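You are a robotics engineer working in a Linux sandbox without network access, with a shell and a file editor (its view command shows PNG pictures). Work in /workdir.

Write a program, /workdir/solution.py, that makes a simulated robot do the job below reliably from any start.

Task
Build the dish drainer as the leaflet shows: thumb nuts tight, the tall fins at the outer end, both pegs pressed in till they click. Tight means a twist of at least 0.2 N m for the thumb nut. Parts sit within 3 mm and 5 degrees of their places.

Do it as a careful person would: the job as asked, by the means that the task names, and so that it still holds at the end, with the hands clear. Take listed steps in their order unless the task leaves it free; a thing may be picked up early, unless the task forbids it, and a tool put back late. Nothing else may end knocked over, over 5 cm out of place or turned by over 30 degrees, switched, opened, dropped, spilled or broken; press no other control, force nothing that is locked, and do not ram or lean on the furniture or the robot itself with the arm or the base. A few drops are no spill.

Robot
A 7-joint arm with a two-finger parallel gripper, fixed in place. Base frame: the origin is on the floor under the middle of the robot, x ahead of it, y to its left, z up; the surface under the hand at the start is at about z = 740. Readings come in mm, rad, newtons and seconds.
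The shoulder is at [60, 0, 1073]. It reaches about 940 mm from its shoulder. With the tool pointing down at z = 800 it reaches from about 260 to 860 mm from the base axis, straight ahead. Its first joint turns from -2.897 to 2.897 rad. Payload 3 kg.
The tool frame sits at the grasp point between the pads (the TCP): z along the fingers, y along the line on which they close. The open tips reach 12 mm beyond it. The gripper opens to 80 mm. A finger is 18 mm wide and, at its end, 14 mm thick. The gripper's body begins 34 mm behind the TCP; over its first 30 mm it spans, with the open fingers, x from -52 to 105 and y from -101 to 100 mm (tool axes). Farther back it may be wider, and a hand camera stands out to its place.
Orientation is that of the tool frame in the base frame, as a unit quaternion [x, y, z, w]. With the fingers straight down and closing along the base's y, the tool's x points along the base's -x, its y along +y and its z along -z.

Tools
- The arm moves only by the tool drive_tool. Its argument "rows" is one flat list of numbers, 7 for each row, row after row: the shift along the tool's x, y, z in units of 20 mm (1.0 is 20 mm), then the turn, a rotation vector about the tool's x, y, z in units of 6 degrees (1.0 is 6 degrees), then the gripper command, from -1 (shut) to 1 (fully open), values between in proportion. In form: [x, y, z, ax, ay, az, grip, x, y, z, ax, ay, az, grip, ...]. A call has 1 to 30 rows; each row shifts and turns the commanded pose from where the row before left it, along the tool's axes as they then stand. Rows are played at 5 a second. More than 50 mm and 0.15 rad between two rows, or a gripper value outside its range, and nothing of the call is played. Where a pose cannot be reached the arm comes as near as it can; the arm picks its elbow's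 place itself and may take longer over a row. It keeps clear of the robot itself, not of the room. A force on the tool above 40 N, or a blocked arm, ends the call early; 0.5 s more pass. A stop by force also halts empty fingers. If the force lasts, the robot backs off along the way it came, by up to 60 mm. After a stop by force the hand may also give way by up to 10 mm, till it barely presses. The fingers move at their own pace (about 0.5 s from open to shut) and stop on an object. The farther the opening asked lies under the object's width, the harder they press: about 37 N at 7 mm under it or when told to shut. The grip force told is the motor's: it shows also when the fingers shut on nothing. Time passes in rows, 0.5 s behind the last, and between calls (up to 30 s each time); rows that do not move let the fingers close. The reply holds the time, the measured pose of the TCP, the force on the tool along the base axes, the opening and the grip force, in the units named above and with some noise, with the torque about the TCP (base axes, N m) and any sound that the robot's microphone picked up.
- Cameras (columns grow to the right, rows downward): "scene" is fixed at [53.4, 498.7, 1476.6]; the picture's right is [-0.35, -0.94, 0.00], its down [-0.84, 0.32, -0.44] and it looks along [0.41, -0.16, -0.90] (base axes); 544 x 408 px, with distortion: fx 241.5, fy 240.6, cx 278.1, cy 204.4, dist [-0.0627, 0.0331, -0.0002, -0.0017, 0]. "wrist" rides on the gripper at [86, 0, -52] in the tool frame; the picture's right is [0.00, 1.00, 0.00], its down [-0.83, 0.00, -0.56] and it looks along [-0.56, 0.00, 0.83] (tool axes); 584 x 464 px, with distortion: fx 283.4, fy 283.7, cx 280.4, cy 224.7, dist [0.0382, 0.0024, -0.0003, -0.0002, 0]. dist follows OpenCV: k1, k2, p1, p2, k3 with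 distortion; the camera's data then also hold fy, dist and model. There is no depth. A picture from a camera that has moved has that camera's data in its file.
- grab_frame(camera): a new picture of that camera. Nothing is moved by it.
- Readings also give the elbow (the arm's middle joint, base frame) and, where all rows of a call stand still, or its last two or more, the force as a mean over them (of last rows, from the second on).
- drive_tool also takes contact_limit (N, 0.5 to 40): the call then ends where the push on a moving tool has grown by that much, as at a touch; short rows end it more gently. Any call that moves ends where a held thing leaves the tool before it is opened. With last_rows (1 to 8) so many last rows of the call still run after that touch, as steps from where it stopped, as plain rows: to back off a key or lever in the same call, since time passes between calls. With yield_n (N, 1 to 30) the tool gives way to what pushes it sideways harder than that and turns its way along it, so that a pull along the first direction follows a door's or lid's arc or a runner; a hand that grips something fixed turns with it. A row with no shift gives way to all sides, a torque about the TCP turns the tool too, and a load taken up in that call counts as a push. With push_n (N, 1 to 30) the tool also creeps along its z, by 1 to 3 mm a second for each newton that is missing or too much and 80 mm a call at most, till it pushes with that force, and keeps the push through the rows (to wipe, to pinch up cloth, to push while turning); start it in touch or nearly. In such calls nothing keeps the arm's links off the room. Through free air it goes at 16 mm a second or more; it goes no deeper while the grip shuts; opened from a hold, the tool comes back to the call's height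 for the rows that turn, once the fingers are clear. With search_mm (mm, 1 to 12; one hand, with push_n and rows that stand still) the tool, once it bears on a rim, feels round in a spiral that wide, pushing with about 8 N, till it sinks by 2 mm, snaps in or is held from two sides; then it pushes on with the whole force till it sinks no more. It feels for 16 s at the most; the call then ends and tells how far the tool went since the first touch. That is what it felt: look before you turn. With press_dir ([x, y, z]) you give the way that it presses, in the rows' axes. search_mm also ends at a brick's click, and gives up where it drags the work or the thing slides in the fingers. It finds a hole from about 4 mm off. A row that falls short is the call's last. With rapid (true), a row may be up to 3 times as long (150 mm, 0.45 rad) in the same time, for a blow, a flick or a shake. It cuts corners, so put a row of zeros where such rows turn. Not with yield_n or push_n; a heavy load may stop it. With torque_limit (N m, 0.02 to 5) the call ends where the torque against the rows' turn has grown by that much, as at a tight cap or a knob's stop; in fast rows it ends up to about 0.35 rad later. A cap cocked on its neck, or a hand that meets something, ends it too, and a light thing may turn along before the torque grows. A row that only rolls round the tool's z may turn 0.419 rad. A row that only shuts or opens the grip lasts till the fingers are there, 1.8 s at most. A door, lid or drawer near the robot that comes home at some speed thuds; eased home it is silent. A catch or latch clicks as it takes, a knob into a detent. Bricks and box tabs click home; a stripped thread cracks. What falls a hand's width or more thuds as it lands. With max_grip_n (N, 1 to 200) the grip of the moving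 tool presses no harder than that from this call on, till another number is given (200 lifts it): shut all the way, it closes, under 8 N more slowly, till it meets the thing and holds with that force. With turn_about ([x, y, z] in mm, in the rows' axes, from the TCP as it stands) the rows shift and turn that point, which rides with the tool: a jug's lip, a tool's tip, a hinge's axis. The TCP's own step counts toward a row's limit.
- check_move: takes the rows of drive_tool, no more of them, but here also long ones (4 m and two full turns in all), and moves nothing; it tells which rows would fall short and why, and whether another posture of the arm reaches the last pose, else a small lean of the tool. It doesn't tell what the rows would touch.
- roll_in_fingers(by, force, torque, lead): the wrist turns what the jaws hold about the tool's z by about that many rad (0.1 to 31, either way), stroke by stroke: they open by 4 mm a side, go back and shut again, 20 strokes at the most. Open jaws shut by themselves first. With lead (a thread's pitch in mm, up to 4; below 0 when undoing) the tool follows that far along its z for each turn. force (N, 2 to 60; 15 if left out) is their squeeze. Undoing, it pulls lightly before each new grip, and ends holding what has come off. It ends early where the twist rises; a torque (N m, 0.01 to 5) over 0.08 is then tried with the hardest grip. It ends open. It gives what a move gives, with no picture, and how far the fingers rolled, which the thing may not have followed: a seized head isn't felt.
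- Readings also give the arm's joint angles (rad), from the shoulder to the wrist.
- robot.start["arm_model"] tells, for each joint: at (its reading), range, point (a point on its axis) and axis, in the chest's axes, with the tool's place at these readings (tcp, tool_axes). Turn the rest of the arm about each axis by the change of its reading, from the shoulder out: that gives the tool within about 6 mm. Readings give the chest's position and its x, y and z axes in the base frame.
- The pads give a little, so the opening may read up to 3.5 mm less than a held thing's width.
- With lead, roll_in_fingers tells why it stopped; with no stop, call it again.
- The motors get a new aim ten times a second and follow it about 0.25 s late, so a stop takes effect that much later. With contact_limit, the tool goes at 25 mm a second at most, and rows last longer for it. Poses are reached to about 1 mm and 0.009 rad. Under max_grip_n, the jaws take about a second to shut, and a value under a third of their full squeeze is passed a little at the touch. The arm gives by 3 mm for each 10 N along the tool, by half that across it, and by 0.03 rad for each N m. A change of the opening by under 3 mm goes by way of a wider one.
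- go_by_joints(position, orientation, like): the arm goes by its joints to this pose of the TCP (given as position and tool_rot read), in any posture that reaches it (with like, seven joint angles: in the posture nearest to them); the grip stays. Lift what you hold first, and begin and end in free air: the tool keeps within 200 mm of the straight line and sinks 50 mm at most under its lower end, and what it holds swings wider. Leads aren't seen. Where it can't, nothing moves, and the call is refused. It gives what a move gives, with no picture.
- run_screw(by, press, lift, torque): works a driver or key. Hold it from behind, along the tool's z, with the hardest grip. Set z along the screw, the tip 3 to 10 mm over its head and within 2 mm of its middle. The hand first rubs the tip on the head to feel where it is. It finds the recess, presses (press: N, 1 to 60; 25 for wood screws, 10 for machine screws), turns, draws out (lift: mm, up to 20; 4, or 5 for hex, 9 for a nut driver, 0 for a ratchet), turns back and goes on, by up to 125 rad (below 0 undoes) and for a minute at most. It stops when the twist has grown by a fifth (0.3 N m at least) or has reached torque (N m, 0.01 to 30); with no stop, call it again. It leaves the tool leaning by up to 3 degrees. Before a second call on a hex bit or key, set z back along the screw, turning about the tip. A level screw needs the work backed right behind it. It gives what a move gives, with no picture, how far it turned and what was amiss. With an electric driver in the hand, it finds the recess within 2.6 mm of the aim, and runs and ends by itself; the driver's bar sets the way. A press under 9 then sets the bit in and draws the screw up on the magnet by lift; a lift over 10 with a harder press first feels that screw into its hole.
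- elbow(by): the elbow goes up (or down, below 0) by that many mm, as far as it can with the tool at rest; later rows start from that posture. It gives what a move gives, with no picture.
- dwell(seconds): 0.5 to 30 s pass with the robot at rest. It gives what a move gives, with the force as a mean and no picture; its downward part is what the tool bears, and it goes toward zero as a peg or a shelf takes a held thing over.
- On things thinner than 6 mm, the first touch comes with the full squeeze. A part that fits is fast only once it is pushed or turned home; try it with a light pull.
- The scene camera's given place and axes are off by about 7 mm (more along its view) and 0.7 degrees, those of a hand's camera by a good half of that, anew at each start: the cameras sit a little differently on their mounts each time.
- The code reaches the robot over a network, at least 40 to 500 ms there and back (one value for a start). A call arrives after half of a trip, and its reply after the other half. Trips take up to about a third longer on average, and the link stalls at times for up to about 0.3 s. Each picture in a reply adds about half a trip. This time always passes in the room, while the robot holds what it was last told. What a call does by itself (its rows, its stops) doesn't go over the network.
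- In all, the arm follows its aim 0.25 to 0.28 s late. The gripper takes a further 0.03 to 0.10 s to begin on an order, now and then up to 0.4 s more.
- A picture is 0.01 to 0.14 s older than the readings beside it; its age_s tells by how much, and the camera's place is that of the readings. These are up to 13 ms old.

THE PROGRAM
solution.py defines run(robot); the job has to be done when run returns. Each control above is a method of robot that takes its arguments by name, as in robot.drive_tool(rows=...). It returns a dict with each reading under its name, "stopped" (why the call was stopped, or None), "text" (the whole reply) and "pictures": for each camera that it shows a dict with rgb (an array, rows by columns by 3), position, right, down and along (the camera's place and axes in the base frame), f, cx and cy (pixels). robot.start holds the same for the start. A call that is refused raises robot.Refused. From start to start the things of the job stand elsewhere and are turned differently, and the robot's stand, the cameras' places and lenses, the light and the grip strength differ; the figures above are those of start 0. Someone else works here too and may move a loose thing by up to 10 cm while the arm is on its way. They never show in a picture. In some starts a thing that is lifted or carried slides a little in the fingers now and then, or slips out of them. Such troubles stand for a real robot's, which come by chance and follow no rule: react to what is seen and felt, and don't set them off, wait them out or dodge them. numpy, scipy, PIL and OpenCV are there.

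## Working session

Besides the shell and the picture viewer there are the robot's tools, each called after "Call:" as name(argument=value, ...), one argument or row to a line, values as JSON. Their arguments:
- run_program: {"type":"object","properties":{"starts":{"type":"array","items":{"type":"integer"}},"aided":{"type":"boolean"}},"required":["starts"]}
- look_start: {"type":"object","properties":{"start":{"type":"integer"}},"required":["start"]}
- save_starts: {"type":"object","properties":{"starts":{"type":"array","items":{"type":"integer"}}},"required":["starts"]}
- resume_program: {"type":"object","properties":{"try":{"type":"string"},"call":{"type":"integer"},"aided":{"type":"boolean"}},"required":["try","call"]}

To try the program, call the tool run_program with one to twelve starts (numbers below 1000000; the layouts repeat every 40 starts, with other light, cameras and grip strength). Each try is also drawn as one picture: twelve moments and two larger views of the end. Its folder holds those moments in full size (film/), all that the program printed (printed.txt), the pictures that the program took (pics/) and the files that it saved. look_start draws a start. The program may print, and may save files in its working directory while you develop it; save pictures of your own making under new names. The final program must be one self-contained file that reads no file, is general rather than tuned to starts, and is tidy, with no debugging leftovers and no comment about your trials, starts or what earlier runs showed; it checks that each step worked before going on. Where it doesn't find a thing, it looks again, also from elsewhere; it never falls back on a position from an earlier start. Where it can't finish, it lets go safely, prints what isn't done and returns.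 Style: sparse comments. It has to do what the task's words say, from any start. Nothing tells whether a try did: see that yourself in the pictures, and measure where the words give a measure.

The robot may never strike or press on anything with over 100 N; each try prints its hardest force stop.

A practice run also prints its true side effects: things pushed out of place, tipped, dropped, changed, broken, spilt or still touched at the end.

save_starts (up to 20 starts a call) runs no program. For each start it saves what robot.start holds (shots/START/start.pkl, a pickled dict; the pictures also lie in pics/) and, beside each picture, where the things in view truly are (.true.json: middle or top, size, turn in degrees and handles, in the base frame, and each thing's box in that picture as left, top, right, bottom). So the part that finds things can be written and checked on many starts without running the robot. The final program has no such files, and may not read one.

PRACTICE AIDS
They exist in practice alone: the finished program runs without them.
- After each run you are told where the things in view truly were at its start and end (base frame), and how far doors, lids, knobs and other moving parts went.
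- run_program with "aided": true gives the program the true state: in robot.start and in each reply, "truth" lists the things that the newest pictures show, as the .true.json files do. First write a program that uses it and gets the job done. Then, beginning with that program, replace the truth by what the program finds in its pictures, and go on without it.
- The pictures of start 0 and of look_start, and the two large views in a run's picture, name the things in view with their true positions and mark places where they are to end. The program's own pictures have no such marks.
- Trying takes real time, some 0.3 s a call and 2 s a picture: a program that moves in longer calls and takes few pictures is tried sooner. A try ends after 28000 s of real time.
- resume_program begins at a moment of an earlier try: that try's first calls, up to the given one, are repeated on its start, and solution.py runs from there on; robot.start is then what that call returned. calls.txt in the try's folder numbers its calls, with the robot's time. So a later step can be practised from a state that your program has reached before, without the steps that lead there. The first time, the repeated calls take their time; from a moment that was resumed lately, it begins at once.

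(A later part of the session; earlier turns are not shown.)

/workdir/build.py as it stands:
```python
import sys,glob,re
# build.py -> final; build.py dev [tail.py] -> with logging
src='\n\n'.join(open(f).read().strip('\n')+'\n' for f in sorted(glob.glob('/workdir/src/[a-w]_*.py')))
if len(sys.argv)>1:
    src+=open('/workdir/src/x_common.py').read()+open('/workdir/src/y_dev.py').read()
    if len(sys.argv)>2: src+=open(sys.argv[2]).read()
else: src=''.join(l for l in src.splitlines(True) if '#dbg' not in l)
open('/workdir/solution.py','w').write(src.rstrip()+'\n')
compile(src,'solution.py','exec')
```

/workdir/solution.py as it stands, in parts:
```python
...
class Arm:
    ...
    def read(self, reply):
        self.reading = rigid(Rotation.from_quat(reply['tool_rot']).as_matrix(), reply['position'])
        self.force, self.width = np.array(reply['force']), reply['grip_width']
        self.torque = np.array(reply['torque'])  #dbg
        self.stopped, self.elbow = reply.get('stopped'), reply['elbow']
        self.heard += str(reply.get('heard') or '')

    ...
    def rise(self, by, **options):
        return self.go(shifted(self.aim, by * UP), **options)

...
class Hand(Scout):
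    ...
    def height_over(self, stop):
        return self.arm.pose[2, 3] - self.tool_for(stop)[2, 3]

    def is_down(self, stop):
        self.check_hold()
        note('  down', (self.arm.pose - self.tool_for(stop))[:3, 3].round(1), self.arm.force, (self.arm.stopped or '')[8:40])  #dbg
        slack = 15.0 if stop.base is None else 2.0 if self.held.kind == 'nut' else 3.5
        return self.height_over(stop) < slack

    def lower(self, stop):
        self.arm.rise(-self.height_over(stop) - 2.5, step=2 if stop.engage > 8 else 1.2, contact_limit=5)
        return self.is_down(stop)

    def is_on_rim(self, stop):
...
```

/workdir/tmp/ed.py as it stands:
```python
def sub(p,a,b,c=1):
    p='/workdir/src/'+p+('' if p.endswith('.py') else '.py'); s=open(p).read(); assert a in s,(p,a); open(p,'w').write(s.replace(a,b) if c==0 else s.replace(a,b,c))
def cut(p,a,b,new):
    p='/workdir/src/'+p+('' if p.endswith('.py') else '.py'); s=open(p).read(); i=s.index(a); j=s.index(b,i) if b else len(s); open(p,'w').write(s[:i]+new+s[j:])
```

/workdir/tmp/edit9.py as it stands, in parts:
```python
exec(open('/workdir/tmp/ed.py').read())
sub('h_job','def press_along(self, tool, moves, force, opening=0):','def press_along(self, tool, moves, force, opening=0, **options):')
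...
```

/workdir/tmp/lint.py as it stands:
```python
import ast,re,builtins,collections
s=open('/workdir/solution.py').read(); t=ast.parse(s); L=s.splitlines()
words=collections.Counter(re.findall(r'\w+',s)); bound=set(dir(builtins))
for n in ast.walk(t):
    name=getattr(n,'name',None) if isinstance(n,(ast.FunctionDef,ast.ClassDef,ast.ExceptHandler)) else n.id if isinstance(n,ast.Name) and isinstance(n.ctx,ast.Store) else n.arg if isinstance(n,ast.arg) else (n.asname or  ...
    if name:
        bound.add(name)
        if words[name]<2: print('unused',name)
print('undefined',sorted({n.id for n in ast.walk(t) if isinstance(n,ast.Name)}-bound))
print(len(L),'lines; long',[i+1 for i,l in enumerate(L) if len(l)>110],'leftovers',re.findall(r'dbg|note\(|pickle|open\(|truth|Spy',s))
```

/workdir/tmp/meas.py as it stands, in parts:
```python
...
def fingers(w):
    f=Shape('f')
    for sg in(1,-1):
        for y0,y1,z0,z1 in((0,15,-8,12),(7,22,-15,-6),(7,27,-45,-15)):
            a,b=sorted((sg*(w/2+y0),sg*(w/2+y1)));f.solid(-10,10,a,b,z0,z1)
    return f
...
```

```bash
cd /workdir; cat src/g_plan.py; cat src/a_head.py
```

```text
HEADROOM = 140.0


def gap(points, boxes):
    """The least distance between the points and the boxes; negative if a point is inside."""
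    low, high = boxes.min((0, 1)) - 30, boxes.max((0, 1)) + 30
    for axis in (2, 0, 1):
        points = points[(points[:, axis] > low[axis]) & (points[:, axis] < high[axis])]
    out = abs(points[:, None] - boxes.mean(1)) - (boxes[:, 1] - boxes[:, 0]) / 2
    return (norm(np.maximum(out, 0), axis=2) + np.minimum(out.max(2), 0)).min(initial=30.0)


def lowest(pose, boxes):
    return pose[2, 3] + (boxes * pose[2, :3]).min(1).sum(1).min()


def finger_boxes(opening):
    return np.array([[(-9, side * opening / 2, -36), (9, side * (opening / 2 + 14), 12)] for side in (1, -1)])


def finger_gap(points, opening):
    sideways = abs(points[:, 1]) + FLARE * np.clip(points[:, 2] + 6, -25, 0)
    return gap(np.c_[points[:, 0], sideways, points[:, 2]], finger_boxes(opening)[:1])


def standoff(scene, tool):
    """The pose from which the tool comes in along its own axis."""
    return tool @ frame(z=-np.clip(scene.table + HEADROOM - tool[2, 3], 64, 125))


class Room:
    """The free space around the known parts, leaving out the one that is handled."""

    def __init__(self, scene, without=None):
        self.scene, self.table, self.without = scene, scene.table, without
        self.cloud = np.vstack([np.zeros((0, 3))]
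                               + [part.skin for part in scene.parts if part is not without])
        self.cloud = self.cloud[self.cloud[:, 2] > scene.table + 2]
        self.tall = cKDTree(self.cloud[self.cloud[:, 2] > scene.table + 60])
        self.cells = {}

    def around(self, tool):
        middle = tool[:3, 3] - 90 * tool[:3, 2]
        cell = tuple(np.round(middle / 40))
        if cell not in self.cells:
            self.cells[cell] = self.cloud[norm(self.cloud - 40 * np.array(cell), axis=1) < 230]
        return self.cells[cell]

    def gaps(self, tool, opening, load=None, margin=1.0):
        """The room left to the fingers and the load, and to the rest of the hand and the arm."""
        near = lowest(tool, finger_boxes(opening)) - self.table + 2
        far = lowest(tool, BODY_BOXES) - self.table
        joints = posture(tool, margin) if min(near, far) > 0 else None
        if joints is None:
            return -99.0, -99.0
        points = carry(inv(tool), self.around(tool))
        near = min(near, finger_gap(points, opening))
        if load is not None:
            pose, box = tool @ load[0], np.array([[load[1].low, load[1].high]])
            near = min(near, gap(carry(inv(pose), self.cloud), box), lowest(pose, box) - self.table)
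        elbow, wrist, hub, _ = joints
        links = np.array([hub, wrist, 0.8 * wrist + 0.2 * elbow, 0.6 * wrist + 0.4 * elbow])
        arm = min(self.tall.query(links, distance_upper_bound=110)[0].min(), links[:, 2].min() - self.table)
        return near, min(far, gap(points, BODY_BOXES), arm - 70)

    def crowding(self, tool, opening):
        """A cost for the lack of room on the way in to this pose, and for an awkward wrist."""
        cost = 0.0
        for pose in (tool, standoff(self.scene, tool), tool @ frame(z=-40), tool @ frame(z=-16)):
            fingers, body = self.gaps(pose, opening)
            if fingers < 0.3 or body < 3:
                return np.inf
            cost = max(cost, 6 * ramp(fingers, 5, 0) ** 2 + 6 * ramp(body, 22, 0) ** 2)
        return cost + abs(to_polar(tool)[3] - 20) / 400 + angle(tool[:3, 2], -UP) / 25

    def route(self, start, goal, opening, load=None):
        """Poses that swing round the robot, as low as the things on the way allow."""
        a, b = unwound(start), unwound(goal)
        floor = self.table + (HEADROOM + 12 if load is None else 0)
        stride, swing = (42, 7.5) if load is None else (26, 6)
        margin, best, most = 0.0 if posture(start, 0.0) else -1.0, None, -np.inf
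        ways = sorted(itertools.product(range(0, 351, 25), (900, 680, 560, 440)),
                      key=lambda way: way[0] - way[1] / 4)
        for level, (extra, radius) in itertools.product((max(a[2], b[2], floor), floor), ways):
            stops = [a, a.copy(), b.copy(), b]
            for stop in stops[1:3]:
                stop[1:3] = min(stop[1], radius), max(stop[2], level) + extra
            poses = []
            for p, q in zip(stops, stops[1:]):
                length = norm((q - p)[:3] * (np.radians(max(p[1], q[1])), 1, 1))
                turn = norm((q - p)[3:] + (q - p)[0] * np.eye(3)[0])
                count = int(np.ceil(max(length / stride, turn / swing)))
                poses += [from_polar(*(p + (q - p) * (i + 1) / count)) for i in range(count)]
            spare = np.inf
            for pose in poses:
                near = min(norm(pose[:3, 3] - end[:3, 3]) for end in (start, goal))
                spare = min(spare, min(self.gaps(pose, opening, load, margin)) - min(20, 2 + near / 4))
                if spare <= most:
                    break
            if spare >= 0:
                return poses or [goal]
            if spare > most:
                best, most = poses, spare
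        return best if most > -15 else None

    def sweep(self, tool):
        """A range through which the upright hand may turn here, as wide as there is room for."""
        turns = np.arange(-90.0, 171.0, 5.0)
        room = np.array([self.gaps(from_polar(*to_polar(tool)[:3], turn), 34)[1] for turn in turns])
        for margin, enough in ((18, 120), (14, 90), (10, 55), (7, 35), (4, 15)):
            ends = np.flatnonzero(np.diff(np.r_[False, room > margin, False])).reshape(-1, 2)
            low, high = max(turns[ends - (0, 1)], key=np.ptp, default=(0, 0))
            if high - low >= enough:
                spare = max(0, high - low - 180) / 2
                return low + spare, high - spare
        raise Failed('there is no room to turn a nut')


class Grip:
    """A way to hold a part. The tool may come in askew: the closing fingers then turn the part."""

    def __init__(self, pose, approach, width, opening, cost):
        self.pose, self.approach = pose, approach
        self.width, self.opening, self.cost = width, opening, cost


def pinches(kind):
    """Each spot to grip by: the part's rest, the place, heading and width, and the ways to come in.

    A way is the play of the fingers, and the angles by which they lean and are turned.
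    """
    def leaning(play, slant):
        return [(play, slant, 0), (play, -slant, 0)]

    square, flat = [(14, 0, 0), (6, 0, 0)], resting(kind, 90)
    plate = leaning(8, 6) + leaning(22, 18) + leaning(30, 33)
    if kind == 'rail':
        return [(resting(kind, 0, roll), (x, 0, 0), 0, 22 if roll == 90 else 20, square + leaning(16, 20))
                for roll in (0, 90, 180) for x in (0, 27, -27, 54, -54, 84, -84)]
    if kind == 'nut':
        return [(resting(kind, pitch), (x, 0, 0), 0, 24.5, square)
                for pitch in (0, 90, 180) for x in (0, 5, -5)]
    if kind in FIN_HEIGHTS:
        height = FIN_HEIGHTS[kind]
        edge = [(frame(), (0, y, height - 3 * (height > 80) - y * y / 270), 90, 10,
                 [(8, 0, 0), (3.5, 0, 0)] + plate + leaning(40, 45)) for y in (0, 25, -25, 48, -48)]
        foot = [(flat, (0.5 - height / 2, 0, 0), 0, 68.4, [(7.6, 0, 0)] + leaning(9, 12))]
        return edge + foot + [(flat, (0, 0, 0), 90, height, [(14, 0, 0)] + leaning(17, 25))] * (height < 70)
    if kind == 'holder':
        wall = [(16, 0, 0), (24, 0, 26), (24, 0, -26)] + leaning(24, 15) + leaning(30, 25)
        return ([(resting(kind, pitch), (x, 0, z), 0, 58, [(18, 0, 0), (8, 0, 0)] + leaning(21, 10))
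                 for pitch, z in ((0, 70), (90, 88), (180, 70)) for x in (0, 25, -25)]
                + [(frame(), (48.5, y, z), 90, 3, wall) for y, z in ((0, 74), (8, 77), (-8, 77))]
                + [(frame(), (x, 27.5, 76), 0, 3, wall) for x in (27, -27)]
                + [(resting(kind, 0, 90), (x, y, 28), 90, 3, wall[:1])
                   for x in (48.5, -48.5) for y in (-37, -42)])
    if kind == 'divider':
        return [(frame(), (0, 0, 94), 90, 5, square + plate)] + [
            (flat, (x, 0, 0), 0, 50, square + leaning(18, 20)) for x in (43, 0)]
    return [(frame(), (0, 0, 112), 0, 16.8, square + leaning(20, 20)),
            (flat, (50, 0, 0), 0, 16.8, square)] + [(flat, (x, 0, 0), 0, 15, square) for x in (30, 0, -30)]


@functools.lru_cache(None)
def grips(kind):
    skin, found = SHAPES[kind].skin, []
    for (rest, (x, y, z), yaw, width, ways), back, pitch in itertools.product(
            pinches(kind), (0, 180), (0, 12, -12, 24, -24, 36, -36, 48, -48)):
        ground = 3.0 if np.ptp(skin @ rest[2, :3]) > 12 else 1.2
        tips = 12 * np.cos(np.radians(pitch)) + 9 * np.sin(np.radians(abs(pitch)))
        spot = inv(rest) @ frame(x, y, max(z, ground + tips), yaw + back)
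        tool = frame(pitch=pitch) @ HAND_DOWN
        for rank, (play, slant, turn) in enumerate(ways):
            approach = spot @ frame(yaw=turn) @ tool @ frame(roll=slant)
            cost = abs(pitch) / 9 + np.hypot(x, y) / 20 + abs(slant + turn) / 4 + 1.5 * (rank > 0)
            body = min(gap(carry(inv(pose), skin), BODY_BOXES) for pose in (spot @ tool, approach))
            if body > 4 and finger_gap(carry(inv(approach), skin), width + play) > 0.3:
                found.append(Grip(spot @ tool, approach, width, width + play, cost))
    return found


class Stop:
    """A pose, on another part or in the room, in which a held part may be let go."""

    def __init__(self, base, pose, engage=0.0, cost=0.0, rest=None, lean=0.0):
        self.base, self.pose, self.engage, self.cost, self.lean = base, pose, engage, cost, lean
        self.rest = pose if rest is None else rest
        self.final = base is not None and base.kind == 'slab'

    def place(self, pose):
        return pose if self.base is None else self.base.pose @ pose


def seat_stops(slab, kind, seat):
    """Ways to reach a seat, by the lean of the part and the height at which sliding in ends."""
    ways = {'nut': [(0, 5.7)], 'peg': [(0, 5.4)], 'divider': [(0, 0), (0, 10)],
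            'short fin': [(0, 0), (3, 0.5), (5, 1.5), (7, 3), (9, 4), (11, 4)]}.get(kind, [(0, 0)])
    return [Stop(slab, seat @ frame(z=16 + height, pitch=lean) @ frame(z=-16) @ twin,
                 ENGAGE[kind] - height, rank, seat, lean)
            for rank, (lean, height) in enumerate(ways) for twin in twins(kind)]


def rim_stops(holder, kind):
    """A fin that is held by its foot can be stood up across the holder's rim."""
    return [Stop(holder, frame(x, 0, 82) @ twin) for x in (-34, 34) for twin in twins(kind)]


def free_patches(room):
    """A few roomy points on the table, within easy reach."""
    grid = np.array([from_polar(azimuth, radius, 0, 0)[:2, 3]
                     for azimuth in range(-60, 121, 2) for radius in range(320, 700, 15)])
    inside = np.array([cv2.pointPolygonTest(room.scene.border, tuple(point), True) for point in grid])
    space, headroom = (cKDTree(cloud[:, :2]).query(grid)[0] for cloud in (room.cloud, room.tall.data))
    merit = np.minimum(space, 60) + 0.3 * np.minimum(headroom, 220) + np.minimum(inside, 50)
    merit[(inside < 10) | (space < 25)] = 0
    for _ in range(5):
        if merit.max() > 0:
            best = grid[merit.argmax()]
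            merit[norm(grid - best, axis=1) < 100] = 0
            yield best


def relay_stops(room, kind):
    """Where a part can be set down to be taken with another grip."""
    scene, stops = room.scene, []
    for stand, (fitting, x, z) in itertools.product(scene.of('stand'), STAND_SLOTS):
        if kind == fitting:
            stops += [Stop(stand, frame(x, 0, z) @ twin, 12 if kind == 'peg' else 18) for twin in twins(kind)]
    for holder in scene.loose('holder'):
        if kind in FIN_HEIGHTS and holder.pose[2, 2] > 0.999:
            stops += rim_stops(holder, kind)
    for patch, (pitch, roll) in itertools.product(free_patches(room), RESTS[kind]):
        if kind in ('peg', 'divider') and not pitch:
            continue
        # A nut is too low to be turned a full quarter in one grip, and is left to tip the rest.
        for yaw, short in itertools.product(range(0, 360, 30), (0, 17, -17) if kind == 'nut' else (0,)):
            place = frame(*patch, scene.table, yaw)
            stops.append(Stop(None, place @ resting(kind, pitch + short, roll), 0, abs(short) / 4,
                              place @ resting(kind, pitch, roll) if short else None))
    free, others = [], {}
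    for stop in stops:
        if stop.base not in others:
            others[stop.base] = cKDTree(np.vstack(
                [part.skin for part in scene.parts if part not in (stop.base, room.without)]))
        skin = carry(stop.place(stop.pose), SHAPES[kind].skin[::5])
        if others[stop.base].query(skin, distance_upper_bound=9)[0].min() > 9:
            free.append(stop)
    return free


class Planner:
    """Chooses the grips, and the relays between them, that bring a part to one of its last stops."""

    def __init__(self, scene, part, last_stops):
        self.room, self.kind, self.known = Room(scene, part), part.kind, {}
        self.last_stops = sorted(last_stops, key=lambda stop: stop.cost)
        self.grips = sorted(grips(part.kind), key=lambda grip: grip.cost)

    def remember(self, key, compute):
            self.known[key] = compute()

    def crowding(self, tool, opening):
        if tool[2, 2] > 0.01 or abs(tool[2, 1]) > 0.6:
            return np.inf
        key = (*np.round(tool[:3].ravel(), 2) + 0.0, opening)
        return self.remember(key, lambda: self.room.crowding(tool, opening))

    def can_grip(self, pose):
        return any(self.crowding(pose @ twin @ grip.approach, grip.opening) < np.inf
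                   for grip in self.grips for twin in twins(self.kind))

    def best_grip(self, pose, relays):
        """The least cost of going on from a pose with so many relays, the grip, and the pose to grip."""
        best, poses = (np.inf, None, None), [pose @ twin for twin in twins(self.kind)]
        for grip in self.grips:
            if grip.cost + 14 * relays >= best[0]:
                break
            if self.known.get((grip, relays)) == np.inf:
                continue
            for twin in poses:
                cost = grip.cost + self.crowding(twin @ grip.approach, grip.opening)
                if cost + 14 * relays < best[0]:
                    cost += self.remember((grip, relays), lambda: self.best_stop(grip.pose, grip, relays)[0])
                    best = min(best, (cost, grip, twin), key=lambda way: way[0])
        return best

    def onward(self, relays):
        """The relay stops from which the part can go on, the least costly first."""
        stops = self.remember('stops', lambda: relay_stops(self.room, self.kind))
        costs = [stop.cost + self.remember((stop.place(stop.rest).tobytes(), relays), lambda: self.best_grip(
            stop.place(stop.rest), relays)[0]) for stop in stops]
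        return sorted((way for way in zip(costs, stops) if way[0] < np.inf), key=lambda way: way[0])

    def best_stop(self, hold, grip, relays):
        """The least cost of going on with the part in the hand, and where to take it."""
        if relays:
            ways = self.remember(relays, lambda: self.onward(relays - 1))
        else:
            ways = [(stop.cost, stop) for stop in self.last_stops]
        best = np.inf, None
        for cost, stop in ways:
            if cost + 3 * relays >= best[0]:
                break
            cost += self.crowding(stop.place(stop.pose) @ hold, release(self.kind, grip, stop))
            best = min(best, (cost, stop), key=lambda way: way[0])
        return best


def release(kind, grip, stop):
    """How far the fingers open at a stop."""
    return min(grip.opening, grip.width + (3.5 if kind in FIN_HEIGHTS and stop.final else 9))


def press_spot(room, part, moves, opening=0):
    """A pose in which the fingers touch the part's top and have room for the moves, if any."""
    skin = part.skin
    offsets = [(0, 0)] if opening else np.vstack([(0, 0), ring(0, 0, 14, 6), ring(0, 0, 30, 10)])
    turns = (20, 65, -25, 110, -70, 155, 0, 45, -45, 90)
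    for lean, spot, turn in itertools.product([0] if opening else [0, -22], part.middle[:2] + offsets, turns):
        distances = norm(skin[:, :2] - spot, axis=1)
        top = skin[distances < 13, 2].max(initial=0)
        if distances.min() < 4 and top > skin[:, 2].max() - 25:
            tool = from_polar(*to_polar(frame(*spot))[:2], top + 12, turn, 0, lean)
            if all(room.crowding(move @ tool, opening) < np.inf for move in (frame(), *moves)):
                return tool
    return None


def free_drags(room, part):
    """The ways in which a part can be slid or turned, with the fingers' opening; the best first."""
    ways = [(0, [frame(*frame(yaw=bearing)[:2, 0] * length) for length in range(10, 121, 10)])
            for bearing in range(0, 360, 15)]
    if part.kind == 'holder' and abs(part.pose[2, 1]) > 0.99:
        # On its broad side it can be gripped only from its open end; spread fingers can turn it.
        pivot = frame(*part.middle)
        ways += [(62, [pivot @ frame(yaw=side * turn) @ inv(pivot) for turn in range(10, 121, 10)])
                 for side in (1, -1)]
    solid, plan, skin = cKDTree(room.cloud), cKDTree(room.cloud[:, :2]), part.skin[::2]
    contacts, drags = np.sum(solid.query(skin)[0] < 3), []
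    for opening, moves in ways:
        for count, move in enumerate(moves, 1):
            points, middle = carry(move, skin), carry(move, part.middle)
            if np.sum(solid.query(points)[0] < 3) > 1.5 * contacts + 2:
                break
            space = min(plan.query(points[:, :2])[0].min(), 30)
            outside = min(0, cv2.pointPolygonTest(room.scene.border, tuple(middle[:2]), True))
            far = max(0, abs(norm((middle - SHOULDER)[:2]) - 520) - 160)
            facing = unit(SHOULDER - middle) @ (move @ part.pose)[:3, 2]
            drags.append((space + (outside - far) / 3 + 25 * facing - count / 2, moves[:count], opening))
    return [drag[1:] for drag in sorted(drags, key=lambda drag: -drag[0])]


def plan_drag(scene, part):
    """Where to press on a part, how to move it so that it can be gripped, and the fingers' opening."""
    planner = Planner(scene, part, [])
    drags = free_drags(planner.room, part)
    useful = ((moves, opening) for moves, opening in drags
              if all(planner.can_grip(move @ part.pose) for move in moves[-2:]))
    for moves, opening in itertools.chain(useful, (drag for drag in drags if len(drag[0]) > 3), drags):
        tool = press_spot(planner.room, part, moves[::-3], opening)
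        if tool is not None:
            return tool, moves[-1], opening
    raise Setback(f'no way was found to pick up the {part.kind}')
"""Builds the dish drainer.

Every part has a small 3D model. The models are fitted to the edges in wrist pictures, and they
tell the planner where the hand has room. Lengths are in mm, angles in degrees, poses are 4x4.
"""
import collections
import contextlib
import functools
import itertools

import cv2
import numpy as np
from numpy.linalg import inv, norm
from scipy.spatial import cKDTree
from scipy.spatial.transform import Rotation

UP = np.array([0.0, 0.0, 1.0])
SHOULDER = np.array([60.0, 0.0, 1073.0])
TABLE = 740.0
SLAB_THICKNESS = 17.0
RAIL_HEIGHT = 22.0
RAIL_MIDDLE = -72.0
RAIL_SIDES = (-45.0, 45.0)
HOLES = (-104.0, 104.0)
NOTCHES = [27.0 * (i - 2.5) for i in range(6)]
STUDS = [(RAIL_MIDDLE + x, y) for x in HOLES for y in RAIL_SIDES]
STUD_HEIGHT = 33.0
SOCKETS = [(85.0, -42.0), (160.0, -42.0)]
FRAME = (124.8, 38.2)
RACK_SLOTS = [34.0 * (i - 2.5) for i in range(6)]
STAND_SLOTS = (('divider', -56.0, 18.0), ('peg', 0.0, 6.0), ('peg', 56.0, 6.0))
FIN_HEIGHTS = {'tall fin': 95.0, 'short fin': 62.0}
STOCK = {'rack': 1, 'stand': 1, 'rail': 2, 'nut': 4, 'tall fin': 3, 'short fin': 3, 'holder': 1,
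         'divider': 1, 'peg': 2}


class Failed(Exception):
    """The job cannot go on."""


class NoWay(Failed):
    """No grip leads from where a part lies to where it should go."""


class Setback(Exception):
    """A step went wrong and may be tried again."""


def frame(x=0.0, y=0.0, z=0.0, yaw=0.0, pitch=0.0, roll=0.0):
    turn = Rotation.from_euler('xyz', [roll, pitch, yaw], degrees=True)
    return rigid(turn.as_matrix(), (x, y, z))


def rigid(axes, origin):
    pose = np.eye(4)
    pose[:3, :3], pose[:3, 3] = axes, origin
    return pose


def twist(six):
    return rigid(Rotation.from_rotvec(six[3:], degrees=True).as_matrix(), six[:3])


def untwist(pose):
    return np.r_[pose[:3, 3], Rotation.from_matrix(pose[:3, :3]).as_rotvec(degrees=True)]


def carry(pose, points):
    return np.asarray(points, float) @ pose[:3, :3].T + pose[:3, 3]


def shifted(pose, by):
    return rigid(pose[:3, :3], pose[:3, 3] + by)


def unit(vector):
    return vector / (norm(vector) + 1e-9)


def cross(a, b):
    return np.array([a[1] * b[2] - a[2] * b[1], a[2] * b[0] - a[0] * b[2], a[0] * b[1] - a[1] * b[0]])


def heading(vector):
    return np.degrees(np.arctan2(vector[1], vector[0]))


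def angle(a, b):
    return np.degrees(np.arctan2(norm(cross(a, b)), a @ b))


def spaced(low, high, step):
    return np.linspace(low, high, max(1, int(np.ceil(abs(high - low) / step))) + 1)


def ring(x, y, radius, count):
    turn = np.arange(count) * 2 * np.pi / count
    return np.c_[x + radius * np.cos(turn), y + radius * np.sin(turn)]


def oblong(x0, x1, y0, y1):
    return np.array([(x0, y0), (x1, y0), (x1, y1), (x0, y1)], float)


HAND_DOWN = frame(pitch=180)
CAMERA_MOUNT = rigid(frame(pitch=-34.2)[:3, :3] @ frame(yaw=90)[:3, :3], (86.4, 0.0, -52.0))
```

```bash
cd /workdir; python3 - <<'E'
exec(open('/workdir/tmp/ed.py').read())
sub('h_job', """        self.arm.rise(-self.height_over(stop) - 2.5, step=2 if stop.engage > 8 else 1.2, contact_limit=5)
        return self.is_down(stop)
""", """        # A hard touch on the rim would swing a peg in the fingers.
        step, force = (0.6, 2.7) if self.held.kind == 'peg' else (2 if stop.engage > 8 else 1.2, 5)
        self.arm.rise(-self.height_over(stop) - 2.5, step=step, contact_limit=force)
        return self.is_down(stop)
""")
E
grep -n "ENGAGE =" -A2 src/*.py; python3 build.py; python3 tmp/lint.py; python3 build.py dev; cp -r src tmp/src_v10; tail -5 solution.py
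```

```text
src/b_shapes.py:221:ENGAGE = {'rail': 33, 'nut': 11, 'tall fin': 21, 'short fin': 21, 'holder': 9, 'divider': 79, 'peg': 11.4}
src/b_shapes.py-222-
src/b_shapes.py-223-
unused run
undefined []
2235 lines; long [] leftovers []
_run=run
def run(robot):
    try: _run(robot)
    except Exception: note(traceback.format_exc()); print(traceback.format_exc()[-600:])
    note('END')
```

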